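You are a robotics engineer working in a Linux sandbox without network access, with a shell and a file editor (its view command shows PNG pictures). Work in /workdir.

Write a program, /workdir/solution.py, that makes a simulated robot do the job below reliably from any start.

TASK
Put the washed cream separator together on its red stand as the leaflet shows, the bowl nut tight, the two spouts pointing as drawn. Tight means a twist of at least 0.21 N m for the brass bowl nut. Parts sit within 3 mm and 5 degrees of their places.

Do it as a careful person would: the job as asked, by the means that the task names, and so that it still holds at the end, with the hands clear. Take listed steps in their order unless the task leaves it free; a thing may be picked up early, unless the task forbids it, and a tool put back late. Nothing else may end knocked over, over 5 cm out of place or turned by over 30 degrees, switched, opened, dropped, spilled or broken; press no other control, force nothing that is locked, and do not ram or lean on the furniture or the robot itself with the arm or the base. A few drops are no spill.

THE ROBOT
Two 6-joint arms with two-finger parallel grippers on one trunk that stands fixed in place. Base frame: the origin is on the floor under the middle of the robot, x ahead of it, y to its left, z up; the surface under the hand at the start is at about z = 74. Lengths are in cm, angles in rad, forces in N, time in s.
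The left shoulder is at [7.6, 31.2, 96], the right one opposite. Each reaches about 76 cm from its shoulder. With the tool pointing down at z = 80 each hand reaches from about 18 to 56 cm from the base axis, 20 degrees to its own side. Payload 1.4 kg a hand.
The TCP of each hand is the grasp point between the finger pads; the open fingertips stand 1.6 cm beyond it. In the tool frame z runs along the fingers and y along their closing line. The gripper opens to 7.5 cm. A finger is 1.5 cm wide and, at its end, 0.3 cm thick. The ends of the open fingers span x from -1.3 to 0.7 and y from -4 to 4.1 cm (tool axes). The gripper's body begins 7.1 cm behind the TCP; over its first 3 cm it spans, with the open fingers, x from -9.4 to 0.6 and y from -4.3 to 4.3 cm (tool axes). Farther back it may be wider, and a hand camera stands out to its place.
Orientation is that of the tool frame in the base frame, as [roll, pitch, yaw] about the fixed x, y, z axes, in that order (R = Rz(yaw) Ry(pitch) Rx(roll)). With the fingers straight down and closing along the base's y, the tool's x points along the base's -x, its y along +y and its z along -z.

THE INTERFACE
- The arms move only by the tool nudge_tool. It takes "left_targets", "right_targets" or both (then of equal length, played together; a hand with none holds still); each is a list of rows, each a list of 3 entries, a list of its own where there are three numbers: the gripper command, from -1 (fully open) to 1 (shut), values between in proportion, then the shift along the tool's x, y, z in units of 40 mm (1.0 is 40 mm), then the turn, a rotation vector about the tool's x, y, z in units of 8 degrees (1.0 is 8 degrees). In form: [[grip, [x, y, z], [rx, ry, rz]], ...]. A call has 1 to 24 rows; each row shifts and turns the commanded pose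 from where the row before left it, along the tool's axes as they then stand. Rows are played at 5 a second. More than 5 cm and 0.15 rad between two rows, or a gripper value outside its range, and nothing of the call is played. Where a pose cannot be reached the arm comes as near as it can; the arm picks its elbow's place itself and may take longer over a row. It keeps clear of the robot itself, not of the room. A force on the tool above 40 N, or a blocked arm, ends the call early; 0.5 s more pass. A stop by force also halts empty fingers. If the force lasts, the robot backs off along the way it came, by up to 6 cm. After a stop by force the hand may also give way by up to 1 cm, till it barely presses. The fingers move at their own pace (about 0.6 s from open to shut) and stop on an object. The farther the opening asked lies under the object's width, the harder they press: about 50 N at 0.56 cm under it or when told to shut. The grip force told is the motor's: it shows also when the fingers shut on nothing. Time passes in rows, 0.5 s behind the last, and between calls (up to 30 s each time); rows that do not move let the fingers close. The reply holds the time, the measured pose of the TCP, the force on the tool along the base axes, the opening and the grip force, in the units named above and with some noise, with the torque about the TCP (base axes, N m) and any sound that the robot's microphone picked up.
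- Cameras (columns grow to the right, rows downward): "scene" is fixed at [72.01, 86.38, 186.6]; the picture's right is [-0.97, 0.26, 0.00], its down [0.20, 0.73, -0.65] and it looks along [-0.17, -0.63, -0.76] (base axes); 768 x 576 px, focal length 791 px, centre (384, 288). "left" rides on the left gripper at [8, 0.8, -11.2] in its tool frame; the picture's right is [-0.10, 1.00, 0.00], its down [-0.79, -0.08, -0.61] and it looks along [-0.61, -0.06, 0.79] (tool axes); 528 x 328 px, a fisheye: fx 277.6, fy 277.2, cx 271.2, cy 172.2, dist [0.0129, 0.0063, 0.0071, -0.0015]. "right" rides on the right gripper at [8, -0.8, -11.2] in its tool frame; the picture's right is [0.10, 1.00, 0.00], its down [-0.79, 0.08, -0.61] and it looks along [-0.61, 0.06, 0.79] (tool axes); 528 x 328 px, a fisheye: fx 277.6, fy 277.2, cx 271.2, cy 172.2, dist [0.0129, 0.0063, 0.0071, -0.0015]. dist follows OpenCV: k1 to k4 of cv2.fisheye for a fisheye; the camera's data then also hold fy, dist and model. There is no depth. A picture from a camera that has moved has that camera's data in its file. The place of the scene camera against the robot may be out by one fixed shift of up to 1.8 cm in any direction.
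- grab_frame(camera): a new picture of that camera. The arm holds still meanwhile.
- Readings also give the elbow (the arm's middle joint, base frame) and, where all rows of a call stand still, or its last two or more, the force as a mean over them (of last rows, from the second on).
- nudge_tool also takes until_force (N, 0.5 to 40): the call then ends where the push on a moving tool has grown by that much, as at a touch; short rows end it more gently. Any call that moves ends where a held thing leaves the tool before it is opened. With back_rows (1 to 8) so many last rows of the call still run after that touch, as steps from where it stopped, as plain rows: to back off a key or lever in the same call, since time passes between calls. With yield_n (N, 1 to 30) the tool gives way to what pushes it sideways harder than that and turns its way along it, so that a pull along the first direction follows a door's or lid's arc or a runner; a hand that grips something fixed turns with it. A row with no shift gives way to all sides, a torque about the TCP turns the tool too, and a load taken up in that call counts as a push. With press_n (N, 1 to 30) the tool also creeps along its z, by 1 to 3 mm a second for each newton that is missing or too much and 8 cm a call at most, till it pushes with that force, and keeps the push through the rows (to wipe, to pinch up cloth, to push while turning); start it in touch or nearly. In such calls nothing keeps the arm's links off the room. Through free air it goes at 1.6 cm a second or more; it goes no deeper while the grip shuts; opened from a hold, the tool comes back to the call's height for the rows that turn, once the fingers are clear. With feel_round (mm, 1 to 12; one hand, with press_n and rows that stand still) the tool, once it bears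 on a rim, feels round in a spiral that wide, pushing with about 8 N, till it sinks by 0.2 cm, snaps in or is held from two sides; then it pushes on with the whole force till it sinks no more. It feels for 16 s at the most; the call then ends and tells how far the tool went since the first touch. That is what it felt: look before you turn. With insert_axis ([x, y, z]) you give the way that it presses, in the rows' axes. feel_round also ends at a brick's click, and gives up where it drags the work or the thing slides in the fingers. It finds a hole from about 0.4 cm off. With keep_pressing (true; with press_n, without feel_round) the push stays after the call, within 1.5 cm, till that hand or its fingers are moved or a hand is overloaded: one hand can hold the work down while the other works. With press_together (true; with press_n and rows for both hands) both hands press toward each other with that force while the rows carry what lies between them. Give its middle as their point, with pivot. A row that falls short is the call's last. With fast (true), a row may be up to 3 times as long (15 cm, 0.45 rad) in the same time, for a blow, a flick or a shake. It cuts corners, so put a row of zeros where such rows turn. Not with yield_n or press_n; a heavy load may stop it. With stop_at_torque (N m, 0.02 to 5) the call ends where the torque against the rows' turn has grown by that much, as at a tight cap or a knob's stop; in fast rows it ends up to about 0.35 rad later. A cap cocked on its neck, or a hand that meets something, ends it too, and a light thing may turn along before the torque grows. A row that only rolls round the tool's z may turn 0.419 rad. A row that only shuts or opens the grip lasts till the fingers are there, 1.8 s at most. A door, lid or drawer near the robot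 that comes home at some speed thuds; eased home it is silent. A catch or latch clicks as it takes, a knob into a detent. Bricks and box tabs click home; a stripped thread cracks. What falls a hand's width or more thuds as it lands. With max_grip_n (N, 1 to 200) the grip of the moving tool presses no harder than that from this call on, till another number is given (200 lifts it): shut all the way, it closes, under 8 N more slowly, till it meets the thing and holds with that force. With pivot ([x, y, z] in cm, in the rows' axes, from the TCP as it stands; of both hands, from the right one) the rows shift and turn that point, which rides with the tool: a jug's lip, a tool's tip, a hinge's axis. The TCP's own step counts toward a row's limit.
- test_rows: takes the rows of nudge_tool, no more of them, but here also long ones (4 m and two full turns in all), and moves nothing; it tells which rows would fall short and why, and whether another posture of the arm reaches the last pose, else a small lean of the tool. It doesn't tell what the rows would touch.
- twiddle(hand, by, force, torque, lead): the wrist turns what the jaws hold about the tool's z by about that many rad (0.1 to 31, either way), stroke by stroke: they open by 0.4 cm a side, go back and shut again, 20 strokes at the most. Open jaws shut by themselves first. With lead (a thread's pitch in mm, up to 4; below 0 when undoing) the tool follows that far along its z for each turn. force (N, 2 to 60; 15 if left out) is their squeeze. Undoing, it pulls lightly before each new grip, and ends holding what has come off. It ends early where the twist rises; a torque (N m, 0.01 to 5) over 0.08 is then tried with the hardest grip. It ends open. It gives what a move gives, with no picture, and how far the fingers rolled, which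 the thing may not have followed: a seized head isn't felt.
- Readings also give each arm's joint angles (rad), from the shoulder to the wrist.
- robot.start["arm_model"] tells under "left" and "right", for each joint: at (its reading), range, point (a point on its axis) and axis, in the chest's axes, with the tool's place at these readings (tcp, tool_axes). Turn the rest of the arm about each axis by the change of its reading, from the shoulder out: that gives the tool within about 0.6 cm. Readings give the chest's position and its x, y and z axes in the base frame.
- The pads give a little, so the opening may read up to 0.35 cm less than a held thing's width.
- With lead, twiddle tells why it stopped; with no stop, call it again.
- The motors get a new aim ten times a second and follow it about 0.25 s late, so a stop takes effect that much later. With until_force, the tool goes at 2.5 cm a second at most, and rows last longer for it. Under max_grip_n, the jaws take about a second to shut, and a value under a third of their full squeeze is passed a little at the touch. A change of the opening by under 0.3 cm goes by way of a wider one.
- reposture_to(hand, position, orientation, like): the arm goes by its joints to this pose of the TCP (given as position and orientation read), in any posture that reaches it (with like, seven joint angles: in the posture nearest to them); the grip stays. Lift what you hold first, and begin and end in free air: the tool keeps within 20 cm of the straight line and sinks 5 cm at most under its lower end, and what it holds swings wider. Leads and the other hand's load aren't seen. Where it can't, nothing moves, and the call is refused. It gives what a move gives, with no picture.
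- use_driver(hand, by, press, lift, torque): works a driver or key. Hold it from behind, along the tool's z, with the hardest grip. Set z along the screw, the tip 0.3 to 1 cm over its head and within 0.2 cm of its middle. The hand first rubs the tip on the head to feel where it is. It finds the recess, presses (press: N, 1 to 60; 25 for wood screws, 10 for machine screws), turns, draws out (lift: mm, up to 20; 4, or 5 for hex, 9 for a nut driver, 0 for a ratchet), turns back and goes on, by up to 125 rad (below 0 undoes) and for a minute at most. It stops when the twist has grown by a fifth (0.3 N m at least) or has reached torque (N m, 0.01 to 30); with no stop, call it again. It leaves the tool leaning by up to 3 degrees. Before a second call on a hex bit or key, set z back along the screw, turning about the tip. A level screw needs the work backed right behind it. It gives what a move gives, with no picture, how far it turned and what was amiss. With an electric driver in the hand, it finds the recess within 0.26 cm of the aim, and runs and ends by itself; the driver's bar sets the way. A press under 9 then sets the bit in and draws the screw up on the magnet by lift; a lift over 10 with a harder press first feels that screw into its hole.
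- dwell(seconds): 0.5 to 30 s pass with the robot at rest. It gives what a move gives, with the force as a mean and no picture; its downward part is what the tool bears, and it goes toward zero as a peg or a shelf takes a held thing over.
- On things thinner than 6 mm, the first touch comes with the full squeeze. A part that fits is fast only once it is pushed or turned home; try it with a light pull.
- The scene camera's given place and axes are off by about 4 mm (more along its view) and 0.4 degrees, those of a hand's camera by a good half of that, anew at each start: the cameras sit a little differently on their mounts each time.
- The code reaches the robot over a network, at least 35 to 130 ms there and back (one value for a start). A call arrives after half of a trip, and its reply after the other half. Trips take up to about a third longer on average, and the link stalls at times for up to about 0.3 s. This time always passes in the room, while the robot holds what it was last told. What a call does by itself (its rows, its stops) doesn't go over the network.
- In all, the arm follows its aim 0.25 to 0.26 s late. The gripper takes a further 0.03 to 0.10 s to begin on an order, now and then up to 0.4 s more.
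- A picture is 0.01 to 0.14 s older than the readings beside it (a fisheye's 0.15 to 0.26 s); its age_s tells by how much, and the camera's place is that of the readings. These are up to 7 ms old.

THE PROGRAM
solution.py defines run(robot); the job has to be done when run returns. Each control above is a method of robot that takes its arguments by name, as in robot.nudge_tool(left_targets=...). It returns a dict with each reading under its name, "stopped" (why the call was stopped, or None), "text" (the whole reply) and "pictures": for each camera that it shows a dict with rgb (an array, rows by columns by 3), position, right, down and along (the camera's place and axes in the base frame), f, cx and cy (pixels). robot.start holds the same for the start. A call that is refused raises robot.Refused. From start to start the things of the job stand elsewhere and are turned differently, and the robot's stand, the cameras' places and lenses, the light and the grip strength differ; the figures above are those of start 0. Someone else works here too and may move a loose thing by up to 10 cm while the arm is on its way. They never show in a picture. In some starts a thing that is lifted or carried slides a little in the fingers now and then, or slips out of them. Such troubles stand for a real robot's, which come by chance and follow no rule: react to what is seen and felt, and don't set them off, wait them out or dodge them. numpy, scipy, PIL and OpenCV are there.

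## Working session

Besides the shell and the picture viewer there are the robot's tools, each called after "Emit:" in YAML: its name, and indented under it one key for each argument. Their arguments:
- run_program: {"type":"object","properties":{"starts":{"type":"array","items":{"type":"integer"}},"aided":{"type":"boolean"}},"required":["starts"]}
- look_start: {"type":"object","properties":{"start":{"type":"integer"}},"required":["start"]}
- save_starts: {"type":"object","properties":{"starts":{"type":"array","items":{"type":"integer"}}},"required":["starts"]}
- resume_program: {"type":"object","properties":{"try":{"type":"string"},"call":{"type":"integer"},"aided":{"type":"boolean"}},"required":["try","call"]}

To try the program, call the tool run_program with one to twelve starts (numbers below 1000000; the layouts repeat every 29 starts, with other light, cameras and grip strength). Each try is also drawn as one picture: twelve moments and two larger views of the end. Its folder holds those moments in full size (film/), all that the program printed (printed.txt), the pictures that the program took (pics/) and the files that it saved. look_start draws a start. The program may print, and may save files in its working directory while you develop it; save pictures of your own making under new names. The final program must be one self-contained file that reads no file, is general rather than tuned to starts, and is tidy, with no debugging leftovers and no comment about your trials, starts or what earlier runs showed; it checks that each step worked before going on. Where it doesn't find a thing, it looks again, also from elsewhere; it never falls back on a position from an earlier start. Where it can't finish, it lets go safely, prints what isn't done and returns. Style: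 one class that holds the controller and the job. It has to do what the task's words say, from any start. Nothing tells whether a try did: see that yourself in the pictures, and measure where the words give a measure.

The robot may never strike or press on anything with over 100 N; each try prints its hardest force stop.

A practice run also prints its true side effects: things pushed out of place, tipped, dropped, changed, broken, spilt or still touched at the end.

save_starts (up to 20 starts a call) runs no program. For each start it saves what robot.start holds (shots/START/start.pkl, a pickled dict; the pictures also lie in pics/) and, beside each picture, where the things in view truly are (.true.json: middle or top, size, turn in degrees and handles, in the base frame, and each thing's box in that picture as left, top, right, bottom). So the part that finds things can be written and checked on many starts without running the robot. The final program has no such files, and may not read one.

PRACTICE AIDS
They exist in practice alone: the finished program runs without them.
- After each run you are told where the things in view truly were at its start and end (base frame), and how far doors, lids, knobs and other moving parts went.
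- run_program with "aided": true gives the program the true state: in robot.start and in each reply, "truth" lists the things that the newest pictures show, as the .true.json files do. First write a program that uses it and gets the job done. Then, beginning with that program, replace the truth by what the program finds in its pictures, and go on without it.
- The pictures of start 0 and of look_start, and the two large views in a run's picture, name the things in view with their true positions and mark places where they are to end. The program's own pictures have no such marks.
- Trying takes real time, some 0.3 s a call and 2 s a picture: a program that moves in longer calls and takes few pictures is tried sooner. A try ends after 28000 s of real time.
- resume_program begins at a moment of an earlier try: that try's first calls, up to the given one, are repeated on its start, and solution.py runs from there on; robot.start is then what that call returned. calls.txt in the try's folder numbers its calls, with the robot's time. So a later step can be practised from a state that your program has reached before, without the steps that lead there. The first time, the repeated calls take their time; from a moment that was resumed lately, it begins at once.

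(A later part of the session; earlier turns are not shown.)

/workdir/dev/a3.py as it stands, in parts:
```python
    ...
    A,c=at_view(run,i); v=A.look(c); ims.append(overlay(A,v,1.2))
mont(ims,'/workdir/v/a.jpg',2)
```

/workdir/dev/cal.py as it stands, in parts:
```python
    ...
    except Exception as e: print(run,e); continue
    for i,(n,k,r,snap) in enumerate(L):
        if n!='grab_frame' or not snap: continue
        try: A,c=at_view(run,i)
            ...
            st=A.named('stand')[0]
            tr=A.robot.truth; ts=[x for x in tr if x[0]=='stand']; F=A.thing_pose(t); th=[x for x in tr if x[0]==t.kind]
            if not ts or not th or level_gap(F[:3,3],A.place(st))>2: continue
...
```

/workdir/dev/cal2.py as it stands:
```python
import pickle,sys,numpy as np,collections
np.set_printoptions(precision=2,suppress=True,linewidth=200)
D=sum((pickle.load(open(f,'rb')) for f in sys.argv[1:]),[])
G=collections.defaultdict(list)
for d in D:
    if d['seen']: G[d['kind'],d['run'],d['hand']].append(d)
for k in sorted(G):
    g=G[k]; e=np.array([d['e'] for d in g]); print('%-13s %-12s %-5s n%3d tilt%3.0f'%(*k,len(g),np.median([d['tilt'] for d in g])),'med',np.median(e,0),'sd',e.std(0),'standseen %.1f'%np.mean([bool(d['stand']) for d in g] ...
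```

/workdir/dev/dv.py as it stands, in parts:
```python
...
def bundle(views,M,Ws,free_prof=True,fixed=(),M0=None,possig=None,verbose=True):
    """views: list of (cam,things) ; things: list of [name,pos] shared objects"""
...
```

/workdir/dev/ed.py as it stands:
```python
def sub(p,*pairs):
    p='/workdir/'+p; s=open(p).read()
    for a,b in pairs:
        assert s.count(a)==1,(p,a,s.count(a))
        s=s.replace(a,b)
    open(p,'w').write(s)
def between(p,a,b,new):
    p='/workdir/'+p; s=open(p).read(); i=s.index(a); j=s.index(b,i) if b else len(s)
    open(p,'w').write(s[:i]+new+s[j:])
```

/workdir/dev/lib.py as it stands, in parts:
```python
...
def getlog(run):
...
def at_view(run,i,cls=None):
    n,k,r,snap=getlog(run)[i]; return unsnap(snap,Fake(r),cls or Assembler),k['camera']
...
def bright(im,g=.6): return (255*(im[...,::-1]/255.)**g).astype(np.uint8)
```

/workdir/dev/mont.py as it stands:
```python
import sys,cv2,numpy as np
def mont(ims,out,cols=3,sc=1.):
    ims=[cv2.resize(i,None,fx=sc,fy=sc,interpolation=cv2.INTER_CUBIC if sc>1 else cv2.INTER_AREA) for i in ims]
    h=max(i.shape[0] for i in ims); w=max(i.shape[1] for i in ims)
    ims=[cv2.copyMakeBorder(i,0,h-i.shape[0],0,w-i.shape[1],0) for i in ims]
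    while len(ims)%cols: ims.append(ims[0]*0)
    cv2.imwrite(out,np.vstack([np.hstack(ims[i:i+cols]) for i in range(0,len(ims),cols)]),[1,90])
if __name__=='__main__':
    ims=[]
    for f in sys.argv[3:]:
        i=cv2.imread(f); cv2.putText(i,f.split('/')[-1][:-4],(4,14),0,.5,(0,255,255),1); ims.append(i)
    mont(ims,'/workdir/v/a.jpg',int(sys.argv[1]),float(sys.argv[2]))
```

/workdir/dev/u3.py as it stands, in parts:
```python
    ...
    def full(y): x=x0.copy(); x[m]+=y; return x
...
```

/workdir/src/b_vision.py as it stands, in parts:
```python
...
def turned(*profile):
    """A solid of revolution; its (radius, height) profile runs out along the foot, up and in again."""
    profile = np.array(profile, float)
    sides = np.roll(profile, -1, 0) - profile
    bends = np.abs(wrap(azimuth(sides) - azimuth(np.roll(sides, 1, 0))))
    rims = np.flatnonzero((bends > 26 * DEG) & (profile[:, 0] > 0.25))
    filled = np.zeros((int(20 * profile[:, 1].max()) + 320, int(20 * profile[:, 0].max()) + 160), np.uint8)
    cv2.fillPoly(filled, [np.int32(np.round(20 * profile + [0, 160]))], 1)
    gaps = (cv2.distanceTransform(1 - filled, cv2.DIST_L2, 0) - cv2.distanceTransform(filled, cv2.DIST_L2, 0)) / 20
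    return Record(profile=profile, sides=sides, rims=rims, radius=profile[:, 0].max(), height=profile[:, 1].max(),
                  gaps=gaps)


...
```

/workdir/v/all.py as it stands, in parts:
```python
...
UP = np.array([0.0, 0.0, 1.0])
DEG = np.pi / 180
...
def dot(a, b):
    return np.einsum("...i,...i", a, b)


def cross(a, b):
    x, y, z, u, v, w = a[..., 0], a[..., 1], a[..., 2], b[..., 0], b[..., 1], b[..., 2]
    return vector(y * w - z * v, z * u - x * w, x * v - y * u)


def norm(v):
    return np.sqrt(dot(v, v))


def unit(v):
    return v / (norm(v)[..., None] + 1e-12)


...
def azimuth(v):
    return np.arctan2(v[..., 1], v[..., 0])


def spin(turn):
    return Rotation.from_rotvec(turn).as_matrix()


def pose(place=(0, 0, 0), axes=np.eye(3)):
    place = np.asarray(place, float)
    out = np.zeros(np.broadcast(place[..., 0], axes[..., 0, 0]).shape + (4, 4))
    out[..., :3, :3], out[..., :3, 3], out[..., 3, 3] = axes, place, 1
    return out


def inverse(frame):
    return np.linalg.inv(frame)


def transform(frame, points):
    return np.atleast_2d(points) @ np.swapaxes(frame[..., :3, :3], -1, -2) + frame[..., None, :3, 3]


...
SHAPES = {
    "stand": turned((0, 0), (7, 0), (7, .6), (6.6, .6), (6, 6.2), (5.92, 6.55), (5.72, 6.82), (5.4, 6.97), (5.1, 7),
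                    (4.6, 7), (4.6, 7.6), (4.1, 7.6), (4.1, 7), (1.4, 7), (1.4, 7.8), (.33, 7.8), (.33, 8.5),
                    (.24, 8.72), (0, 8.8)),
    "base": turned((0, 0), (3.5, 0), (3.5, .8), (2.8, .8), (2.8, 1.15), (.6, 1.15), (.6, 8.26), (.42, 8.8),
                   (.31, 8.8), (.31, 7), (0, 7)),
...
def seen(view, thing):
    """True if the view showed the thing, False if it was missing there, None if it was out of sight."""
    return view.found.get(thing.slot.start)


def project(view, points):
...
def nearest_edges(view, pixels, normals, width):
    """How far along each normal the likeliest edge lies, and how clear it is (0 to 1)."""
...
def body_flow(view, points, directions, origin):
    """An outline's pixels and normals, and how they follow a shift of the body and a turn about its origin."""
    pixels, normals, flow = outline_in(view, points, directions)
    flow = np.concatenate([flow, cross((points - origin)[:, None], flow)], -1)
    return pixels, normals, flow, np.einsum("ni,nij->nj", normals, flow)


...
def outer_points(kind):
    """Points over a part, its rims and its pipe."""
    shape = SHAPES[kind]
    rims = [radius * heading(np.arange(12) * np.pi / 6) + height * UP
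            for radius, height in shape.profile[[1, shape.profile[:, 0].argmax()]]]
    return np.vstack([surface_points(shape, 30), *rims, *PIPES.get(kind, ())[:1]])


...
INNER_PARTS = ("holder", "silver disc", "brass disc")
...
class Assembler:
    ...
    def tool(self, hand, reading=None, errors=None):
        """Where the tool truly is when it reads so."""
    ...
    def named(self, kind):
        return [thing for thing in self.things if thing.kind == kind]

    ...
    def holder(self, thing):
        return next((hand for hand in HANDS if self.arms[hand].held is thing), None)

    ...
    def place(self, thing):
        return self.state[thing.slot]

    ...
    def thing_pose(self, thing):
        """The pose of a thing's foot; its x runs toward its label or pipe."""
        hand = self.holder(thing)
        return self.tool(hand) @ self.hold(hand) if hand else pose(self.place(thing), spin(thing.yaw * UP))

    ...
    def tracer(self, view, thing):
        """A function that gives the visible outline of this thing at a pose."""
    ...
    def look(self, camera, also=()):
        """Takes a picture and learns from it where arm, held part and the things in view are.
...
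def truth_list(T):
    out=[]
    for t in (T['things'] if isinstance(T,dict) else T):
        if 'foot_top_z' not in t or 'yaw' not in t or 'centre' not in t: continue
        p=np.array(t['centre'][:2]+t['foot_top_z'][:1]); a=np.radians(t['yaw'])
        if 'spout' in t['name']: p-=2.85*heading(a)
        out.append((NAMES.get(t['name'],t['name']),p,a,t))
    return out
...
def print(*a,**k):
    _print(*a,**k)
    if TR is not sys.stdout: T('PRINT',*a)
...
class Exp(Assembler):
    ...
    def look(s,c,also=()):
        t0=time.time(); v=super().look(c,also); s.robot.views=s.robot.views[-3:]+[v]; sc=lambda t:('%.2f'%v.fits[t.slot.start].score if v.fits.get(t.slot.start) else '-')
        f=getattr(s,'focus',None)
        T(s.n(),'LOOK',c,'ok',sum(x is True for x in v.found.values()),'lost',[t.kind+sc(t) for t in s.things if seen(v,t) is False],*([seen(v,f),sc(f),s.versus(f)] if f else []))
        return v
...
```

```bash
cd /workdir/dev; python - <<'E'
from lib import *
L=getlog('026_start3')
T=L[41][2]['truth']; print(type(T)); 
for t in (T['things'] if isinstance(T,dict) else T): print({k:v for k,v in t.items() if k!='box'})
E
cat ../runs/026_start25/*.txt | grep -v "^[0-9 ]" | tail -40 | cut -c1-200; ls ../runs/026_start25
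```

```text
<class 'list'>
{'name': 'bowl base', 'centre': [53.1, 3.0, 86.2], 'size': [7.0, 7.0, 8.8], 'yaw': -44.0, 'tilt': 0, 'foot_top_z': [81.8, 90.6]}
{'name': 'black sealing ring', 'centre': [34.8, 3.6, 75.6], 'size': [6.6, 6.6, 0.5], 'yaw': -92.0, 'tilt': 0, 'foot_top_z': [75.4, 75.9]}
{'name': 'disc holder', 'centre': [35.7, -6.1, 76.3], 'size': [5.4, 5.4, 4.6], 'yaw': -67.0, 'tilt': 0, 'foot_top_z': [74.0, 78.6]}
{'name': 'silver disc', 'centre': [34.5, 39.4, 77.7], 'size': [5.4, 5.4, 1.8], 'yaw': -88.0, 'tilt': 0, 'foot_top_z': [76.8, 78.6]}
{'name': 'silver disc', 'centre': [34.8, 31.0, 77.7], 'size': [5.4, 5.4, 1.8], 'yaw': -88.0, 'tilt': 0, 'foot_top_z': [76.8, 78.6]}
{'name': 'silver disc', 'centre': [35.3, 14.2, 77.7], 'size': [5.4, 5.4, 1.8], 'yaw': -88.0, 'tilt': 0, 'foot_top_z': [76.8, 78.6]}
{'name': 'silver disc', 'centre': [42.9, 39.6, 77.7], 'size': [5.4, 5.4, 1.8], 'yaw': -88.0, 'tilt': 0, 'foot_top_z': [76.8, 78.6]}
{'name': 'silver disc', 'centre': [43.2, 31.2, 77.7], 'size': [5.4, 5.4, 1.8], 'yaw': -88.0, 'tilt': 0, 'foot_top_z': [76.8, 78.6]}
{'name': 'silver disc', 'centre': [43.4, 22.8, 77.7], 'size': [5.4, 5.4, 1.8], 'yaw': -88.0, 'tilt': 0, 'foot_top_z': [76.8, 78.6]}
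{'name': 'brass disc', 'centre': [35.0, 22.6, 78.2], 'size': [5.4, 5.4, 2.8], 'yaw': -88.0, 'tilt': 0, 'foot_top_z': [76.8, 79.6]}
{'name': 'bowl hood', 'centre': [63.8, 12.1, 77.0], 'size': [6.4, 6.4, 6.0], 'yaw': 92.0, 'tilt': 0, 'foot_top_z': [74.0, 80.0]}
{'name': 'white milk spout', 'centre': [66.0, 34.3, 77.3], 'size': [17.3, 11.6, 6.6], 'yaw': 84.0, 'tilt': 0, 'foot_top_z': [74.0, 80.6]}
{'name': 'yellow cream spout', 'centre': [44.2, -29.5, 76.0], 'size': [17.3, 11.6, 4.0], 'yaw': -32.0, 'tilt': 0, 'foot_top_z': [74.0, 78.0]}
{'name': 'blue float chamber', 'centre': [69.8, -5.6, 75.8], 'size': [11.6, 11.6, 3.6], 'yaw': 5.0, 'tilt': 0, 'foot_top_z': [74.0, 77.6]}
{'name': 'orange float', 'centre': [56.6, -13.4, 75.0], 'size': [5.2, 5.2, 2.0], 'yaw': -149.0, 'tilt': 0, 'foot_top_z': [74.0, 76.0]}
{'name': 'milk tank', 'centre': [68.0, -28.8, 78.2], 'size': [17.0, 17.0, 8.5], 'yaw': -79.0, 'tilt': 0, 'foot_top_z': [74.0, 82.5]}
LOWER chamber True (0, 0)
MISFIT chamber 0.46 (-0.14 -0.04 0.09) lean (0.4 0.1) chamber(48.10 -1.94 90.43) TRUE(-0.20 -0.06 -0.03) tilt0
CK 14 682
STEP float t 2133
PLAN float left cost 0.21 tilt 50 askew -6 floor 0.8 (-0.8 -0.0 2.3) 0.7s
LOWER float True (0, 0)
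MISFIT float 0.82 (0.26 -0.06 -0.01) lean (1.7) float(48.51 -1.99 91.34) TRUE(-0.41 -0.11 0.06) tilt0
CK 15 712
STEP tank t 2221
PLAN tank right cost 0.01 tilt 36 askew 2 floor 6.2 (-0.5 -8.3 7.8) 1.1s
LOWER tank False (0, 0)
LOWER tank True (0, 0)
MISFIT tank 0.67 (0.04 0.20 0.20) lean (0.2 0.3) tank(48.31 -1.74 93.55) TRUE(-0.11 0.04 -0.15) tilt0
CK 16 755
STEP plug t 2332
PLAN plug right cost 0.75 tilt 45 askew -10 floor 7.7 (-0.6 -0.0 9.2) 0.9s
LOWER plug True (0, 0)
MISFIT plug 0.54 (-0.09 0.12 0.12) lean (6.5) plug(48.18 -1.82 94.47) TRUE(-0.08 0.12 -0.07) tilt0
CK 17 781
PRINT The cream separator is put together.
END stand(48.26 -1.94 73.95) yaw-179.7±0.5 (0.00 0.00 0.00)
END float(48.27 -2.02 91.29) TRUE(0.03 0.22 0.11) tilt0 (0.01 -0.08 17.34)
END chamber(48.37 -1.72 90.42) TRUE(-0.17 -0.08 -0.02) tilt0 (0.10 0.21 16.47)
END nut(48.24 -1.96 89.12) (-0.03 -0.02 15.18)
END silver disc(48.20 -1.87 84.54) (-0.07 0.07 10.59)
END silver disc(48.20 -1.87 83.40) (-0.07 0.07 9.45)
END silver disc(48.20 -1.87 85.30) (-0.07 0.07 11.35)
END brass disc(48.20 -1.87 85.69) (-0.07 0.07 11.74)
END silver disc(48.20 -1.87 84.92) (-0.07 0.07 10.97)
END yellow spout(48.28 -1.79 87.07) yaw-90.3±0.5 TRUE(-0.18 -0.06 -0.07) tilt0 yaw-90.0 (0.01 0.14 13.12)
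END tank(48.30 -1.67 93.52) TRUE(-0.20 -0.03 -0.12) tilt0 (0.04 0.27 19.57)
END silver disc(48.20 -1.87 83.78) (-0.07 0.07 9.83)
END white spout(48.29 -1.91 81.06) yaw88.4±0.5 TRUE(-0.19 -0.04 -0.06) tilt0 yaw90.0 (0.02 0.02 7.11)
END holder(48.20 -1.87 83.01) (-0.07 0.07 9.06)
END silver disc(48.20 -1.87 84.16) (-0.07 0.07 10.21)
END plug(48.30 -1.65 94.47) TRUE(-0.20 -0.05 -0.07) tilt0 (0.04 0.29 20.52)
END hood(48.22 -1.82 83.20) (-0.04 0.12 9.25)
END base(48.20 -1.87 81.87) (-0.07 0.07 7.92)
END ring(48.25 -1.87 82.25) (-0.01 0.07 8.30)
PRINT calls 784 real 5774 cpu 620
calls.txt
ck_0_51.pkl
ck_10_339.pkl
ck_11_358.pkl
ck_12_619.pkl
ck_13_651.pkl
ck_14_682.pkl
ck_15_712.pkl
ck_16_755.pkl
ck_17_781.pkl
ck_1_114.pkl
ck_2_136.pkl
ck_3_158.pkl
ck_4_181.pkl
ck_5_209.pkl
ck_6_239.pkl
ck_7_263.pkl
ck_8_288.pkl
ck_9_312.pkl
film
film.png
log.pkl
pics
printed.txt
solution.py
trace.txt
```

```bash
cd /workdir/dev; python - <<'E'
from ed import *
sub('dev/cal.py',("    for i,(n,k,r,snap) in enumerate(L):\n","""    B=[x[1] for n,k,r,snap in L for x in truth_list(r.get('truth',[])) if x[0]=='base' and abs(x[1][2]-81.8)<.05 and x[3]['tilt']==0]
    if not B: print(run,'no base'); continue
    ts=[('stand',np.median(B,0)-7.8*UP)]
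    for i,(n,k,r,snap) in enumerate(L):
"""),("ts=[x for x in tr if x[0]=='stand']; ",""))
E
(OPENBLAS_NUM_THREADS=1 python cal.py ../v/cal1.pkl 026_start25 026_start3 026_start12 022_start5 022_start7 023_start5 023_start6 021_start3 021_start5 021_start7 > ../v/cal1.txt 2>&1 &) ; OPENBLAS_NUM_THREADS=1 python cal.py ../v/cal2.pkl 026_start21 025_start0 025_start10 025_start12 025_start18 025_start35 025_start6 025_start28 024_start18 024_start26 024_start5 024_start6 | tail; sleep 15; cat ../v/cal1.txt;  python cal2.py ../v/cal1.pkl ../v/cal2.pkl
```

```text
025_start0 no base
025_start10 no base
025_start12 no base
025_start18 no base
025_start28 no base
022_start5 31 'types.SimpleNamespace' object has no attribute 'wobble'
022_start5 33 'types.SimpleNamespace' object has no attribute 'wobble'
022_start5 40 'types.SimpleNamespace' object has no attribute 'wobble'
022_start5 56 'types.SimpleNamespace' object has no attribute 'wobble'
022_start5 58 'types.SimpleNamespace' object has no attribute 'wobble'
022_start5 67 'types.SimpleNamespace' object has no attribute 'wobble'
022_start5 79 'types.SimpleNamespace' object has no attribute 'wobble'
022_start5 81 'types.SimpleNamespace' object has no attribute 'wobble'
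022_start5 92 'types.SimpleNamespace' object has no attribute 'wobble'
022_start5 105 'types.SimpleNamespace' object has no attribute 'wobble'
022_start5 107 'types.SimpleNamespace' object has no attribute 'wobble'
022_start5 119 'types.SimpleNamespace' object has no attribute 'wobble'
022_start5 132 'types.SimpleNamespace' object has no attribute 'wobble'
022_start5 134 'types.SimpleNamespace' object has no attribute 'wobble'
022_start5 148 'types.SimpleNamespace' object has no attribute 'wobble'
022_start5 164 'types.SimpleNamespace' object has no attribute 'wobble'
022_start5 166 'types.SimpleNamespace' object has no attribute 'wobble'
022_start5 180 'types.SimpleNamespace' object has no attribute 'wobble'
022_start5 183 'types.SimpleNamespace' object has no attribute 'wobble'
022_start5 185 'types.SimpleNamespace' object has no attribute 'wobble'
022_start5 199 'types.SimpleNamespace' object has no attribute 'wobble'
022_start5 216 'types.SimpleNamespace' object has no attribute 'wobble'
022_start5 218 'types.SimpleNamespace' object has no attribute 'wobble'
022_start5 229 'types.SimpleNamespace' object has no attribute 'wobble'
022_start5 242 'types.SimpleNamespace' object has no attribute 'wobble'
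022_start5 244 'types.SimpleNamespace' object has no attribute 'wobble'
022_start5 256 'types.SimpleNamespace' object has no attribute 'wobble'
022_start5 270 'types.SimpleNamespace' object has no attribute 'wobble'
022_start5 272 'types.SimpleNamespace' object has no attribute 'wobble'
022_start5 283 'types.SimpleNamespace' object has no attribute 'wobble'
022_start5 299 'types.SimpleNamespace' object has no attribute 'wobble'
022_start5 301 'types.SimpleNamespace' object has no attribute 'wobble'
022_start5 307 'types.SimpleNamespace' object has no attribute 'wobble'
022_start5 323 'types.SimpleNamespace' object has no attribute 'wobble'
022_start5 325 'types.SimpleNamespace' object has no attribute 'wobble'
022_start5 337 'types.SimpleNamespace' object has no attribute 'wobble'
022_start7 34 'types.SimpleNamespace' object has no attribute 'wobble'
022_start7 36 'types.SimpleNamespace' object has no attribute 'wobble'
022_start7 42 'types.SimpleNamespace' object has no attribute 'wobble'
022_start7 54 'types.SimpleNamespace' object has no attribute 'wobble'
022_start7 56 'types.SimpleNamespace' object has no attribute 'wobble'
022_start7 66 'types.SimpleNamespace' object has no attribute 'wobble'
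022_start7 79 'types.SimpleNamespace' object has no attribute 'wobble'
022_start7 81 'types.SimpleNamespace' object has no attribute 'wobble'
022_start7 89 'types.SimpleNamespace' object has no attribute 'wobble'
022_start7 92 'types.SimpleNamespace' object has no attribute 'wobble'
022_start7 94 'types.SimpleNamespace' object has no attribute 'wobble'
022_start7 100 'types.SimpleNamespace' object has no attribute 'wobble'
022_start7 112 'types.SimpleNamespace' object has no attribute 'wobble'
022_start7 114 'types.SimpleNamespace' object has no attribute 'wobble'
022_start7 121 'types.SimpleNamespace' object has no attribute 'wobble'
022_start7 134 'types.SimpleNamespace' object has no attribute 'wobble'
022_start7 136 'types.SimpleNamespace' object has no attribute 'wobble'
022_start7 147 'types.SimpleNamespace' object has no attribute 'wobble'
022_start7 161 'types.SimpleNamespace' object has no attribute 'wobble'
022_start7 163 'types.SimpleNamespace' object has no attribute 'wobble'
022_start7 177 'types.SimpleNamespace' object has no attribute 'wobble'
022_start7 194 'types.SimpleNamespace' object has no attribute 'wobble'
022_start7 196 'types.SimpleNamespace' object has no attribute 'wobble'
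022_start7 213 'types.SimpleNamespace' object has no attribute 'wobble'
022_start7 225 'types.SimpleNamespace' object has no attribute 'wobble'
022_start7 227 'types.SimpleNamespace' object has no attribute 'wobble'
022_start7 244 'types.SimpleNamespace' object has no attribute 'wobble'
022_start7 256 'types.SimpleNamespace' object has no attribute 'wobble'
022_start7 258 'types.SimpleNamespace' object has no attribute 'wobble'
022_start7 273 'types.SimpleNamespace' object has no attribute 'wobble'
022_start7 286 'types.SimpleNamespace' object has no attribute 'wobble'
022_start7 288 'types.SimpleNamespace' object has no attribute 'wobble'
022_start7 295 'types.SimpleNamespace' object has no attribute 'wobble'
022_start7 309 'types.SimpleNamespace' object has no attribute 'wobble'
022_start7 311 'types.SimpleNamespace' object has no attribute 'wobble'
022_start7 320 'types.SimpleNamespace' object has no attribute 'wobble'
023_start5 30 'types.SimpleNamespace' object has no attribute 'wobble'
023_start5 32 'types.SimpleNamespace' object has no attribute 'wobble'
023_start5 36 'types.SimpleNamespace' object has no attribute 'wobble'
023_start5 52 'types.SimpleNamespace' object has no attribute 'wobble'
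023_start5 54 'types.SimpleNamespace' object has no attribute 'wobble'
023_start5 61 'types.SimpleNamespace' object has no attribute 'wobble'
023_start5 74 'types.SimpleNamespace' object has no attribute 'wobble'
023_start5 76 'types.SimpleNamespace' object has no attribute 'wobble'
023_start5 86 'types.SimpleNamespace' object has no attribute 'wobble'
023_start6 32 'types.SimpleNamespace' object has no attribute 'wobble'
023_start6 34 'types.SimpleNamespace' object has no attribute 'wobble'
023_start6 41 'types.SimpleNamespace' object has no attribute 'wobble'
023_start6 54 'types.SimpleNamespace' object has no attribute 'wobble'
023_start6 56 'types.SimpleNamespace' object has no attribute 'wobble'
023_start6 65 'types.SimpleNamespace' object has no attribute 'wobble'
023_start6 77 'types.SimpleNamespace' object has no attribute 'wobble'
023_start6 79 'types.SimpleNamespace' object has no attribute 'wobble'
023_start6 91 'types.SimpleNamespace' object has no attribute 'wobble'
021_start3 no base
021_start5 no base
021_start7 no base
base          024_start18  right n  3 tilt 30 med [ 0.15 -0.08 -0.31] sd [0.03 0.03 0.05] standseen 1.0 lean 0.6/1.0
base          024_start26  right n  3 tilt 30 med [ 0.06 -0.07 -0.2 ] sd [0.03 0.01 0.01] standseen 1.0 lean 0.4/0.0
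base          024_start5   right n  3 tilt 29 med [ 0.12 -0.1  -0.19] sd [0.02 0.04 0.02] standseen 1.0 lean 0.5/1.0
base          024_start6   left  n  3 tilt 35 med [ 0.04 -0.02 -0.24] sd [0.04 0.01 0.07] standseen 1.0 lean 0.4/0.0
base          025_start35  left  n  3 tilt 35 med [ 0.06 -0.11 -0.2 ] sd [0.03 0.04 0.05] standseen 1.0 lean 0.3/0.0
base          025_start6   left  n  3 tilt 35 med [ 0.16 -0.06 -0.14] sd [0.03 0.05 0.07] standseen 1.0 lean 0.2/0.0
base          026_start12  left  n  6 tilt 40 med [ 0.04 -0.05 -0.15] sd [0.04 0.03 0.04] standseen 1.0 lean 0.4/0.0
base          026_start21  left  n  8 tilt 53 med [ 0.18 -0.04 -0.2 ] sd [0.1  0.03 0.28] standseen 0.9 lean 1.2/1.5
base          026_start25  left  n  6 tilt 35 med [ 0.08 -0.05 -0.13] sd [0.02 0.02 0.08] standseen 1.0 lean 0.1/0.0
base          026_start3   left  n  6 tilt 30 med [ 0.14  0.01 -0.2 ] sd [0.05 0.04 0.08] standseen 1.0 lean 0.6/1.0
brass disc    026_start21  left  n  3 tilt 31 med [ 0.09 -0.01 -0.17] sd [0.04 0.   0.04] standseen 1.0 lean 2.0/2.0
brass disc    026_start25  right n  3 tilt 31 med [ 0.02 -0.12 -0.12] sd [0.02 0.03 0.06] standseen 1.0 lean 0.6/1.0
brass disc    026_start3   left  n  3 tilt 31 med [ 0.16 -0.11 -0.26] sd [0.07 0.03 0.1 ] standseen 1.0 lean 1.7/2.0
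chamber       026_start21  right n  6 tilt 45 med [-0.01 -0.13 -0.19] sd [0.04 0.05 0.09] standseen 0.5 lean 1.0/1.0
chamber       026_start25  right n  6 tilt 45 med [ 0.03 -0.05 -0.16] sd [0.04 0.01 0.03] standseen 0.5 lean 0.4/0.0
float         026_start21  left  n  3 tilt 34 med [ 0.24  0.   -0.18] sd [0.05 0.05 0.06] standseen 0.0 lean 0.8/2.0
float         026_start25  left  n  3 tilt 49 med [ 0.28 -0.03 -0.12] sd [0.07 0.03 0.02] standseen 0.0 lean 0.7/1.0
holder        026_start21  left  n  3 tilt 37 med [ 0.02  0.03 -0.14] sd [0.01 0.03 0.04] standseen 1.0 lean 0.5/2.0
holder        026_start25  right n  3 tilt 31 med [ 0.09 -0.11 -0.17] sd [0.03 0.03 0.06] standseen 1.0 lean 1.0/0.0
holder        026_start3   left  n  3 tilt 37 med [ 0.14 -0.07 -0.16] sd [0.02 0.01 0.06] standseen 1.0 lean 0.4/1.0
hood          024_start18  right n  3 tilt 41 med [ 0.03 -0.07 -0.3 ] sd [0.04 0.04 0.09] standseen 1.0 lean 1.2/1.0
hood          024_start26  right n  3 tilt 41 med [ 0.05 -0.08 -0.27] sd [0.03 0.01 0.01] standseen 1.0 lean 0.8/1.0
hood          024_start5   left  n  3 tilt 45 med [ 0.13 -0.   -0.15] sd [0.02 0.05 0.06] standseen 0.3 lean 0.4/1.0
hood          024_start6   left  n  3 tilt 64 med [-0.01 -0.04 -0.13] sd [0.01 0.04 0.09] standseen 0.3 lean 0.3/1.0
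hood          025_start35  left  n  3 tilt 63 med [ 0.05 -0.17 -0.09] sd [0.06 0.06 0.03] standseen 0.3 lean 0.5/1.0
hood          025_start6   left  n  3 tilt 64 med [ 0.16 -0.09 -0.14] sd [0.   0.02 0.  ] standseen 0.3 lean 0.4/0.0
hood          026_start21  right n  3 tilt 66 med [ 0.03  0.03 -0.26] sd [0.01 0.09 0.08] standseen 0.3 lean 0.9/2.0
hood          026_start25  left  n  3 tilt 40 med [ 0.05  0.01 -0.2 ] sd [0.02 0.   0.05] standseen 1.0 lean 0.8/1.0
hood          026_start3   left  n  3 tilt 40 med [ 0.23 -0.1  -0.23] sd [0.01 0.01 0.05] standseen 1.0 lean 0.9/1.0
plug          026_start21  left  n 46 tilt 74 med [-0.88 -0.01 -0.68] sd [0.26 0.09 0.31] standseen 0.2 lean 1.9/3.5
plug          026_start25  right n  5 tilt 47 med [-0.11 -0.09 -0.19] sd [0.04 0.04 0.08] standseen 0.4 lean 0.4/1.0
ring          024_start18  right n  6 tilt 48 med [ 0.1  -0.08 -0.21] sd [0.06 0.05 0.08] standseen 0.7 lean 0.6/1.0
ring          024_start26  right n  3 tilt 40 med [ 0.03 -0.05 -0.23] sd [0.02 0.06 0.06] standseen 1.0 lean 0.4/0.0
ring          024_start5   left  n  3 tilt 44 med [ 0.22 -0.11 -0.15] sd [0.03 0.04 0.09] standseen 1.0 lean 0.3/0.0
ring          024_start6   left  n  6 tilt 48 med [ 0.09 -0.1  -0.1 ] sd [0.04 0.03 0.08] standseen 0.8 lean 0.6/1.0
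ring          025_start35  left  n  3 tilt 45 med [ 0.06 -0.12 -0.15] sd [0.05 0.03 0.03] standseen 0.7 lean 0.5/0.0
ring          025_start6   left  n  3 tilt 45 med [ 0.17  0.   -0.19] sd [0.05 0.01 0.03] standseen 1.0 lean 0.6/1.0
ring          026_start12  left  n  4 tilt 45 med [ 0.06  0.   -0.25] sd [0.51 0.04 0.69] standseen 1.0 lean 2.0/2.0
ring          026_start21  right n  3 tilt 45 med [ 0.15 -0.05 -0.09] sd [0.05 0.02 0.1 ] standseen 0.7 lean 0.7/1.0
ring          026_start25  right n  6 tilt 46 med [ 0.16 -0.11 -0.24] sd [0.03 0.04 0.09] standseen 1.0 lean 1.3/1.0
ring          026_start3   left  n  6 tilt 46 med [ 0.21 -0.02 -0.22] sd [0.07 0.05 0.06] standseen 1.0 lean 0.6/1.0
silver disc   026_start21  left  n 21 tilt 36 med [ 0.06  0.01 -0.18] sd [0.1  0.03 0.06] standseen 0.9 lean 0.8/1.0
silver disc   026_start25  left  n 12 tilt 31 med [ 0.12  0.03 -0.19] sd [0.05 0.04 0.05] standseen 1.0 lean 0.7/1.0
silver disc   026_start25  right n  6 tilt 41 med [ 0.09 -0.13 -0.19] sd [0.09 0.03 0.02] standseen 1.0 lean 0.7/1.5
silver disc   026_start3   left  n 22 tilt 35 med [ 0.14 -0.1  -0.18] sd [0.12 0.05 2.93] standseen 0.9 lean 0.5/0.0
tank          026_start21  right n  6 tilt 50 med [ 0.06 -0.03 -0.24] sd [0.02 0.1  0.16] standseen 0.5 lean 1.5/2.0
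tank          026_start25  right n 12 tilt 35 med [ 0.17  0.04 -0.31] sd [0.03 0.04 0.09] standseen 0.5 lean 0.8/1.0
white spout   026_start21  left  n 12 tilt 45 med [ 0.33 -0.06 -0.29] sd [0.13 0.08 0.07] standseen 0.7 lean 0.6/0.5
white spout   026_start25  left  n  6 tilt 45 med [-0.05  0.09 -0.2 ] sd [0.11 0.04 0.13] standseen 0.7 lean 0.2/0.0
yellow spout  026_start21  right n  6 tilt 44 med [ 0.07 -0.11 -0.25] sd [0.06 0.08 0.07] standseen 0.7 lean 1.1/1.0
yellow spout  026_start25  right n  6 tilt 35 med [-0.02 -0.03 -0.17] sd [0.02 0.03 0.04] standseen 0.7 lean 0.6/1.0
```

```bash
cd /workdir/dev; cat > bundle.py <<'E'
from lib import *
from scipy import sparse
KINDS=list(SHAPES); OFF={}; n=0
for k in KINDS: OFF[k]=n; n+=2*len(SHAPES[k].profile)
NP=n; rows=[]
def which(shape,P):
    rh=np.c_[np.hypot(P[:,0],P[:,1]),P[:,2]]; d=rh[:,None]-shape.profile; L=(shape.sides**2).sum(1)+1e-9
    t=np.clip((d*shape.sides).sum(-1)/L,0,1); e=((d-t[...,None]*shape.sides)**2).sum(-1); j=e.argmin(1); return j,t[np.arange(len(j)),j]
out=[]
for run in sys.argv[2:]:
    L=getlog(run)
    B=[x[1] for n,k,r,snap in L for x in truth_list(r.get('truth',[])) if x[0]=='base' and abs(x[1][2]-81.8)<.05 and x[3]['tilt']==0]
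    idx=[i for i,(n,k,r,snap) in enumerate(L) if n=='grab_frame' and snap and k['camera']!='scene']
    if len(idx)>70: idx=idx[:60]+idx[60::max(1,len(idx)//50)]
    for i in idx:
        A,c=at_view(run,i)
        if not A.named('stand'): continue
        v=A.look(c); use=[]
        for t in A.things:
            if A.holder(t) or not seen(v,t): continue
            if t.kind=='stand':
                if not B: continue
                p=np.median(B,0)-7.8*UP
            else:
                th=[x for x in A.robot.truth if x[0]==t.kind and x[3]['tilt']==0 and norm(x[1]-A.place(t))<.9]
                if not th or (t.fitted and t.kind in INNER_PARTS): continue
                p=th[0][1]
            if norm(p-v.pose[:3,3])<45: use.append((t,p))
        if len(use)<2: continue
        # trace with the filter's estimates, find the edges there, then express against the truth
        Js=[];res=[];W=[];cols=[]
        for t,p in use:
            F=v.fits[t.slot.start].pose; P,Dr=A.tracer(v,t)(F)
            if len(P)<30: continue
            px,nr,fl,sl=body_flow(v,P,Dr,F[:3,3]); d,cl=nearest_edges(v,px,nr,1.5); ok=(cl>.5)&(np.abs(d)<1.2)
            loc=transform(inverse(F),P); j,s=which(t.shape,loc); Pt=transform(pose(p,spin(t.yaw*UP)),loc)
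            r=d-np.einsum('ni,ni->n',sl[:,:3],Pt-P)
            o=unit((Pt-p)*[1,1,0]); gr=dot(sl[:,:3],o); gz=sl[:,2]
            Jp=np.zeros((len(P),2*len(t.shape.profile))); m=len(t.shape.profile); a=np.arange(len(P))
            np.add.at(Jp,(a,2*j),(1-s)*gr); np.add.at(Jp,(a,2*j+1),(1-s)*gz); np.add.at(Jp,(a,2*((j+1)%m)),s*gr); np.add.at(Jp,(a,2*((j+1)%m)+1),s*gz)
            Jc=np.c_[sl[:,:3],cross(Pt-v.pose[:3,3],sl[:,:3])]
            w=cl/(1+(d/.45)**2)/(0.15+len(P)/400)
            Js.append(dict(kind=t.kind,key=(run,t.kind,tuple(np.round(p,1))),Jp=np.float32(Jp[ok]),Jc=Jc[ok],Jt=sl[ok,:3],r=r[ok],w=w[ok],d=d[ok]))
        if len(Js)>=2: out.append(Js)
    print(run,len(out),flush=True)
pickle.dump(out,open(sys.argv[1],'wb'))
E
(OPENBLAS_NUM_THREADS=1 python bundle.py ../v/b1.pkl 026_start25 026_start3 026_start12 025_start0 025_start10 025_start12 025_start18 > ../v/b1.txt 2>&1 &) ; OPENBLAS_NUM_THREADS=1 timeout 570 python bundle.py ../v/b2.pkl 026_start21 025_start35 025_start6 025_start28 024_start18 024_start26 024_start5 024_start6 | tail; cat ../v/b1.txt
```

```text
026_start21 62
025_start35 128
025_start6 192
025_start28 237
024_start18 290
024_start26 344
024_start5 372
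024_start6 447
026_start25 72
026_start3 141
026_start12 170
025_start0 196
025_start10 211
025_start12 260
025_start18 295
```

```bash
cd /workdir/dev; cat > bundle2.py <<'E'
from lib import *
V=pickle.load(open('../v/b1.pkl','rb'))+pickle.load(open('../v/b2.pkl','rb'))
OFF={}; n=0
for k in SHAPES: OFF[k]=n; n+=2*len(SHAPES[k].profile)
NP=n; K={}
for v in V:
    for j in v:
        if j['key'] not in K: K[j['key']]=n; n+=3
H=np.zeros((n,n)); g=np.zeros(n)
for v in V:
    idx=np.unique(np.concatenate([np.r_[OFF[j['kind']]+np.arange(j['Jp'].shape[1]),K[j['key']]+np.arange(3)] for j in v])); pos={a:b for b,a in enumerate(idx)}
    h=np.zeros((len(idx)+6,)*2); b=np.zeros(len(idx)+6)
    for j in v:
        c=np.r_[[pos[OFF[j['kind']]+a] for a in range(j['Jp'].shape[1])],[pos[K[j['key']]+a] for a in range(3)],len(idx)+np.arange(6)]
        J=np.c_[j['Jp'],j['Jt'],j['Jc']]; w=j['w']*.1; h[np.ix_(c,c)]+=J.T@(J*w[:,None]); b[c]+=J.T@(w*j['r'])
    h[-6:,-6:]+=np.diag([1,1,1,1e3,1e3,1e3]); G=h[:-6,-6:]@np.linalg.inv(h[-6:,-6:])
    H[np.ix_(idx,idx)]+=h[:-6,:-6]-G@h[-6:,:-6]; g[idx]+=b[:-6]-G@b[-6:]
pr=np.r_[np.full(NP,1/.05**2),np.tile([1/.035**2,1/.035**2,1/.015**2],len(K))]
for k in SHAPES:
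    P=SHAPES[k].profile
    for i,(r,z) in enumerate(P):
        if z==0: pr[OFF[k]+2*i+1]=1/.005**2
C=np.linalg.inv(H+np.diag(pr)); x=C@g; sd=np.sqrt(np.diag(C))
for k in SHAPES:
    print(k,sum(j['kind']==k for v in V for j in v))
    print('   ',' '.join('(%g%s,%g%s)'%(r,'%+.2f'%x[OFF[k]+2*i] if sd[OFF[k]+2*i]<.03 else '',z,'%+.2f'%x[OFF[k]+2*i+1] if sd[OFF[k]+2*i+1]<.03 and z else '')+('*' if i in SHAPES[k].rims else '') for i,(r,z) in enumerate(SHAPES[k].profile)))
for key in K:
    if key[1]=='stand': print(key,x[K[key]:K[key]+3])
pickle.dump((OFF,x[:NP],sd[:NP]),open('../v/bx.pkl','wb'))
E
python bundle2.py
```

```text
stand 393
    (0,0) (7-0.10,0)* (7-0.09,0.6+0.10)* (6.6-0.08,0.6+0.02)* (6-0.17,6.2) (5.92-0.07,6.55) (5.72-0.13,6.82+0.08)* (5.4,6.97) (5.1,7) (4.6-0.09,7+0.01)* (4.6-0.10,7.6+0.02)* (4.1-0.11,7.6+0.01)* (4.1-0.07,7+0.02)* (1.4,7+0.01)* (1.4,7.8-0.01)* (0.33,7.8)* (0.33,8.5) (0.24,8.72) (0,8.8)
base 317
    (0,0) (3.5-0.00,0)* (3.5+0.01,0.8+0.03)* (2.8-0.01,0.8+0.03)* (2.8-0.00,1.15+0.04)* (0.6-0.02,1.15+0.05)* (0.6+0.00,8.26) (0.42-0.01,8.8+0.02)* (0.31-0.01,8.8+0.00)* (0.31,7)* (0,7)
ring 180
    (2.9-0.01,0.05+0.01)* (3.25-0.01,0.05-0.02)* (3.25-0.00,0.5-0.03)* (2.9-0.01,0.5-0.03)*
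holder 156
    (0,0) (2.7-0.02,0)* (1.44-0.01,1.8+0.01)* (0.89-0.01,1.8-0.01)* (0.88+0.01,4.3) (0.8-0.01,4.6+0.01)* (0.63-0.01,4.6-0.00)* (0.63,1)* (0,1)
silver disc 599
    (0,0) (2.7-0.00,0)* (1.44+0.02,1.8+0.03)* (0.94-0.02,1.8+0.03)* (0.94,0.2)* (0,0.2)
brass disc 237
    (0,0) (2.7-0.02,0)* (1.44-0.01,1.8+0.01)* (1.24+0.01,1.8+0.01)* (1.24+0.01,2.8-0.02)* (0.94-0.00,2.8-0.01)* (0.94,0.2)* (0,0.2)
hood 301
    (0,0) (3.2-0.00,0)* (3.2+0.00,2.8+0.02)* (1.69-0.03,5.25+0.00)* (1.69-0.00,6-0.01)* (0.6-0.01,6-0.01)* (0.6,4)* (0,4)
nut 2
    (0.62,0)* (1.39,0)* (1.39-0.04,1.3-0.06)* (0.62,1.3)*
white spout 149
    (4.7,0)* (5-0.32,0)* (5-0.17,4.55-0.04)* (5.8-0.33,4.55-0.01)* (5.8-0.31,6.6+0.00)* (5.5-0.42,6.6+0.01)* (5.5-0.72,4.8+0.64)* (4.2-0.29,4.8)* (4.2-0.35,5.45+0.37)* (3.9-0.30,5.5+0.31)* (3.9-0.53,4.5+0.53)* (4.7,4.5)*
yellow spout 167
    (2.6,0)* (5.2-0.02,0)* (5.2,0.62-0.04)* (5.8-0.13,0.62-0.03)* (5.8-0.11,4-0.04)* (5.5-0.13,4-0.06)* (5.5-0.07,0.92-0.04)* (2.9-0.04,0.92)* (2.9-0.05,1.5-0.02)* (2.6-0.07,1.5-0.02)*
chamber 383
    (0,0) (5.2+0.02,0)* (5.2,0.62)* (5.8-0.06,0.62-0.02)* (5.8-0.03,3.6-0.08)* (5.5-0.06,3.6-0.05)* (5.5-0.06,1.04-0.04)* (3.1-0.01,1.04)* (3.1-0.00,1.68-0.02)* (2.8-0.03,1.62-0.08)* (2.8-0.05,1.04-0.03)* (0,1.04)
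float 204
    (0,0) (2.4-0.00,0)* (2.6-0.08,0.4-0.20)* (2.6-0.00,2-0.14)* (0,2)
tank 45
    (0,0) (5.2,0)* (5.2,0.6)* (5.7,0.6-0.03)* (7.35,2.58) (7.52+0.02,3) (8.55+0.02,8.39-0.06)* (8.26+0.02,8.5-0.04)* (7.24,3.07) (7.07,2.69) (5.44,1.05)* (1.1,1.05)* (1.1,2.85)* (0.72,2.85)* (0.6,2.6) (0.6,0.9)* (0,0.9)
plug 4
    (0,0) (0.55,0)* (0.55-0.02,7.6)* (1.08,7.6)* (1.08-0.04,9.5+0.03)* (0,9.5)
('026_start25', 'stand', (np.float64(48.0), np.float64(-2.0), np.float64(74.0))) [ 0.01 -0.02  0.03]
('026_start3', 'stand', (np.float64(53.0), np.float64(3.0), np.float64(74.0))) [-0.01 -0.02 -0.01]
('026_start12', 'stand', (np.float64(58.1), np.float64(7.9), np.float64(74.0))) [-0.06  0.03  0.  ]
('026_start21', 'stand', (np.float64(53.0), np.float64(8.0), np.float64(74.0))) [-0.01 -0.01  0.03]
('025_start35', 'stand', (np.float64(58.1), np.float64(8.0), np.float64(74.0))) [-0.09 -0.03 -0.  ]
('025_start6', 'stand', (np.float64(58.0), np.float64(8.0), np.float64(74.0))) [-0.04 -0.   -0.01]
('024_start18', 'stand', (np.float64(43.2), np.float64(-38.9), np.float64(74.0))) [-0.03  0.01 -0.  ]
('024_start26', 'stand', (np.float64(39.7), np.float64(-35.4), np.float64(74.0))) [-0.08  0.04  0.  ]
('024_start5', 'stand', (np.float64(48.0), np.float64(3.0), np.float64(74.0))) [-0.   -0.02  0.  ]
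('024_start6', 'stand', (np.float64(58.1), np.float64(8.0), np.float64(74.0))) [-0.07 -0.02 -0.01]
```

```bash
cd /workdir/dev; python - <<'E'
from ed import *
sub('dev/bundle.py',("spin(t.yaw*UP)","spin(azimuth(F[:3,0])*UP)"),("if len(idx)>70: idx=idx[:60]+idx[60::max(1,len(idx)//50)]","if len(idx)>130: idx=idx[:60]+idx[60::max(1,len(idx)//90)]"))
sub('src/b_vision.py',("bends > 26 * DEG","bends > 35 * DEG"))
E
time ( (OPENBLAS_NUM_THREADS=1 python bundle.py ../v/b1.pkl 026_start25 026_start3 026_start12 025_start0 025_start10 025_start12 025_start18 > ../v/b1.txt 2>&1 &) ; OPENBLAS_NUM_THREADS=1 timeout 570 python bundle.py ../v/b2.pkl 026_start21 025_start35 025_start6 025_start28 024_start18 024_start26 024_start5 024_start6 | tail -1); cat ../v/b1.txt | tail -1; python bundle2.py | head -28
```

```text
024_start6 459
025_start18 353
stand 391
    (0,0) (7-0.05,0)* (7-0.06,0.6+0.05)* (6.6-0.07,0.6-0.01)* (6-0.14,6.2) (5.92-0.09,6.55) (5.72,6.82) (5.4,6.97) (5.1,7) (4.6-0.06,7-0.03)* (4.6-0.05,7.6-0.08)* (4.1-0.08,7.6-0.05)* (4.1-0.06,7-0.03)* (1.4,7-0.05)* (1.4-0.01,7.8-0.05)* (0.33,7.8)* (0.33,8.5) (0.24,8.72) (0,8.8)
base 350
    (0,0) (3.5+0.00,0)* (3.5+0.01,0.8+0.03)* (2.8-0.02,0.8+0.02)* (2.8-0.01,1.15+0.04)* (0.6-0.01,1.15+0.05)* (0.6+0.01,8.26) (0.42-0.02,8.8+0.02)* (0.31+0.00,8.8+0.01)* (0.31,7)* (0,7)
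ring 200
    (2.9-0.01,0.05-0.00)* (3.25+0.00,0.05-0.04)* (3.25+0.00,0.5-0.04)* (2.9-0.00,0.5-0.04)*
holder 156
    (0,0) (2.7-0.02,0)* (1.44-0.01,1.8+0.01)* (0.89-0.01,1.8-0.01)* (0.88+0.01,4.3) (0.8-0.00,4.6+0.01)* (0.63-0.01,4.6-0.00)* (0.63,1)* (0,1)
silver disc 601
    (0,0) (2.7-0.00,0)* (1.44+0.02,1.8+0.03)* (0.94-0.02,1.8+0.02)* (0.94,0.2)* (0,0.2)
brass disc 238
    (0,0) (2.7-0.02,0)* (1.44-0.01,1.8+0.01)* (1.24+0.01,1.8+0.01)* (1.24+0.01,2.8-0.02)* (0.94-0.00,2.8-0.01)* (0.94,0.2)* (0,0.2)
hood 326
    (0,0) (3.2+0.01,0)* (3.2-0.00,2.8+0.07) (1.69-0.00,5.25-0.04) (1.69-0.00,6-0.01)* (0.6-0.01,6-0.01)* (0.6,4)* (0,4)
nut 3
    (0.62,0)* (1.39,0)* (1.39+0.01,1.3-0.03)* (0.62,1.3)*
white spout 177
    (4.7,0)* (5-0.00,0)* (5+0.00,4.55+0.01)* (5.8-0.01,4.55+0.02)* (5.8-0.00,6.6+0.01)* (5.5-0.03,6.6+0.01)* (5.5-0.00,4.8+0.00)* (4.2-0.02,4.8)* (4.2+0.00,5.45-0.00)* (3.9-0.02,5.5+0.01)* (3.9+0.00,4.5-0.01)* (4.7,4.5)*
yellow spout 198
    (2.6+0.00,0)* (5.2-0.02,0)* (5.2,0.62+0.01)* (5.8-0.02,0.62+0.01)* (5.8-0.02,4+0.00)* (5.5-0.05,4-0.00)* (5.5-0.00,0.92-0.02)* (2.9-0.01,0.92)* (2.9-0.00,1.5-0.00)* (2.6-0.03,1.5-0.01)*
chamber 430
    (0,0) (5.2-0.01,0)* (5.2,0.62+0.01)* (5.8-0.04,0.62-0.00)* (5.8-0.01,3.6-0.04)* (5.5-0.05,3.6-0.02)* (5.5-0.04,1.04-0.02)* (3.1-0.01,1.04)* (3.1+0.00,1.68+0.00)* (2.8-0.02,1.62-0.05)* (2.8-0.04,1.04-0.01)* (0,1.04)
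float 218
    (0,0) (2.4+0.01,0)* (2.6-0.06,0.4) (2.6+0.02,2-0.11)* (0,2)
tank 61
    (0,0) (5.2+0.12,0)* (5.2,0.6)* (5.7+0.03,0.6-0.03)* (7.35,2.58) (7.52-0.00,3) (8.55-0.01,8.39-0.04)* (8.26-0.01,8.5-0.04)* (7.24,3.07) (7.07,2.69) (5.44,1.05)* (1.1,1.05)* (1.1,2.85)* (0.72,2.85)* (0.6,2.6) (0.6,0.9)* (0,0.9)
plug 9
    (0,0) (0.55,0)* (0.55-0.01,7.6)* (1.08-0.04,7.6)* (1.08-0.01,9.5+0.04)* (0,9.5)
real	5m37.751s
user	5m25.774s
sys	0m5.985s
```

```bash
cd /workdir/dev; python - <<'E'
from ed import *
between('src/b_vision.py','    "stand": turned(','    "holder"','''    "stand": turned((0, 0), (6.95, 0), (6.95, .63), (6.53, .6), (5.86, 6.2), (5.8, 6.55), (5.6, 6.82), (5.3, 6.95),
                    (4.54, 6.97), (4.55, 7.53), (4.03, 7.55), (4.04, 6.97), (1.4, 6.96), (1.4, 7.76), (.33, 7.76),
                    (.33, 8.5), (.24, 8.72), (0, 8.8)),
    "base": turned((0, 0), (3.5, 0), (3.5, .83), (2.8, .82), (2.8, 1.19), (.6, 1.2), (.6, 8.26), (.41, 8.81),
                   (.31, 8.81), (.31, 7), (0, 7)),
    "ring": turned((2.9, .02), (3.25, .02), (3.25, .46), (2.9, .46)),
''')
E
grep -n "LOOK.*True.* float(" ../runs/026_start25/trace.txt | cut -c1-150 | head; grep -n "LOOK.* hood(" ../runs/026_start25/trace.txt | cut -c1-170 | head -8;  grep -n "LOOK.* hood(" ../runs/026_start21/trace.txt | cut -c1-170 | head -8
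```

```text
822:687 LOOK left ok 2 lost [] True 0.54 float(67.98 2.62 73.88) TRUE(-0.28 -0.12 0.12) tilt0
830:695 LOOK left ok 2 lost [] True 0.53 float(67.91 2.65 76.15) lean1.0 TRUE(-0.31 -0.15 -0.15) tilt0
833:698 LOOK left ok 3 lost [] True 0.49 float(47.26 -1.83 96.50) lean2.9 TRUE(-0.16 -0.17 -0.10) tilt1
835:700 LOOK left ok 4 lost [] True 0.51 float(48.07 -2.02 94.66) lean0.7 TRUE(-0.07 -0.28 -0.06) tilt1
844:709 LOOK left ok 5 lost [] True 0.77 float(48.09 -1.85 91.45) lean0.2 TRUE(0.01 -0.25 -0.05) tilt2
847:711 LOOK left ok 4 lost [] True 0.70 float(48.51 -1.99 91.34) TRUE(-0.41 -0.11 0.06) tilt0
419:317 LOOK left ok 6 lost [] True 0.45 hood(60.91 15.56 73.99) TRUE(-0.21 -0.06 0.01) tilt0
425:323 LOOK left ok 4 lost ['stand0.24'] True 0.40 hood(60.76 15.56 76.00) lean1.1 TRUE(-0.26 0.04 -0.10) tilt0
428:325 LOOK left ok 7 lost [] True 0.36 hood(47.54 -1.73 92.51) lean1.5 TRUE(-0.04 -0.07 -0.21) tilt2
430:327 LOOK left ok 7 lost [] True 0.36 hood(47.93 -1.98 91.03) lean0.4 TRUE(-0.13 -0.02 -0.13) tilt1
439:336 LOOK left ok 7 lost [] True 0.48 hood(48.12 -1.81 83.20) lean0.7 TRUE(-0.12 -0.09 -0.10) tilt1
442:338 LOOK left ok 6 lost ['ring0.28'] True 0.49 hood(48.17 -1.87 83.18) TRUE(-0.07 -0.03 -0.08) tilt0
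466:353 LOOK right ok 2 lost ['yellow spout0.09', 'nut0.22', 'hood0.24'] False 0.24 hood(70.79 4.23 73.99) TRUE(-0.79 0.37 0.01) tilt0
467:354 LOOK scene ok 10 lost [] True 0.34 hood(70.82 4.24 73.98) TRUE(-0.82 0.36 0.02) tilt0
471:356 LOOK left ok 8 lost ['tank0.27'] None - hood(70.83 4.22 73.98) TRUE(-0.83 0.38 0.02) tilt0
474:358 LOOK left ok 7 lost [] None - hood(70.82 4.19 73.98) TRUE(-0.82 0.41 0.02) tilt0
477:360 LOOK left ok 7 lost [] None - hood(70.82 4.20 73.98) TRUE(-0.82 0.40 0.02) tilt0
482:363 LOOK right ok 5 lost [] None - hood(70.82 4.21 73.98) TRUE(-0.82 0.39 0.02) tilt0
485:365 LOOK right ok 4 lost [] None - hood(70.83 4.20 73.98) TRUE(-0.83 0.40 0.02) tilt0
488:367 LOOK right ok 4 lost [] None - hood(70.83 4.21 73.98) TRUE(-0.83 0.39 0.02) tilt0
```

```bash
cd /workdir/dev; cat > ovc.py <<'E'
from lib import *
# ovc.py cols size run:call:kind ...  crop around a thing, raw and overlay
ims=[]; S=int(sys.argv[2])
for a in sys.argv[3:]:
    run,i,kind=a.split(':'); A,c=at_view(run,int(i)); t=min(A.named(kind),key=lambda t:norm(A.thing_pose(t)[:3,3]-A.tool(c if c!='scene' else 'left')[:3,3])); v=A.look(c,[t])
    f=v.fits.get(t.slot.start); print(a,seen(v,t),f and round(f.score,2),f and f.points)
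    px=project(v,transform(A.thing_pose(t),outer_points(kind))); lo,hi=px.min(0),px.max(0); m=(lo+hi)/2; r=(hi-lo).max()/2*1.15; sc=S/2/r
    M=np.array([[sc,0,S/2-sc*m[0]],[0,sc,S/2-sc*m[1]]]); im=cv2.warpAffine(bright(v.rgb,.7),M,(S,S),flags=cv2.INTER_CUBIC); ims.append(im.copy())
    P,_=A.tracer(v,t)(A.thing_pose(t))
    for u in (project(v,P)@M[:,:2].T+M[:,2]): cv2.circle(im,tuple(np.int32(u+.5)),1,(255,0,255),-1)
    cv2.putText(im,a[4:],(4,16),0,.5,(0,255,255),1); ims.append(im)
mont(ims,'/workdir/v/a.jpg',int(sys.argv[1]))
E
python ovc.py 4 380 026_start25:687:float 026_start25:700:float 026_start25:317:hood 026_start25:327:hood 026_start21:353:hood 026_start21:354:hood
```

```text
026_start25:687:float True 0.49 141
026_start25:700:float True 0.56 125
026_start25:317:hood True 0.61 134
026_start25:327:hood True 0.57 88
026_start21:353:hood True 0.42 92
026_start21:354:hood True 0.41 45
```

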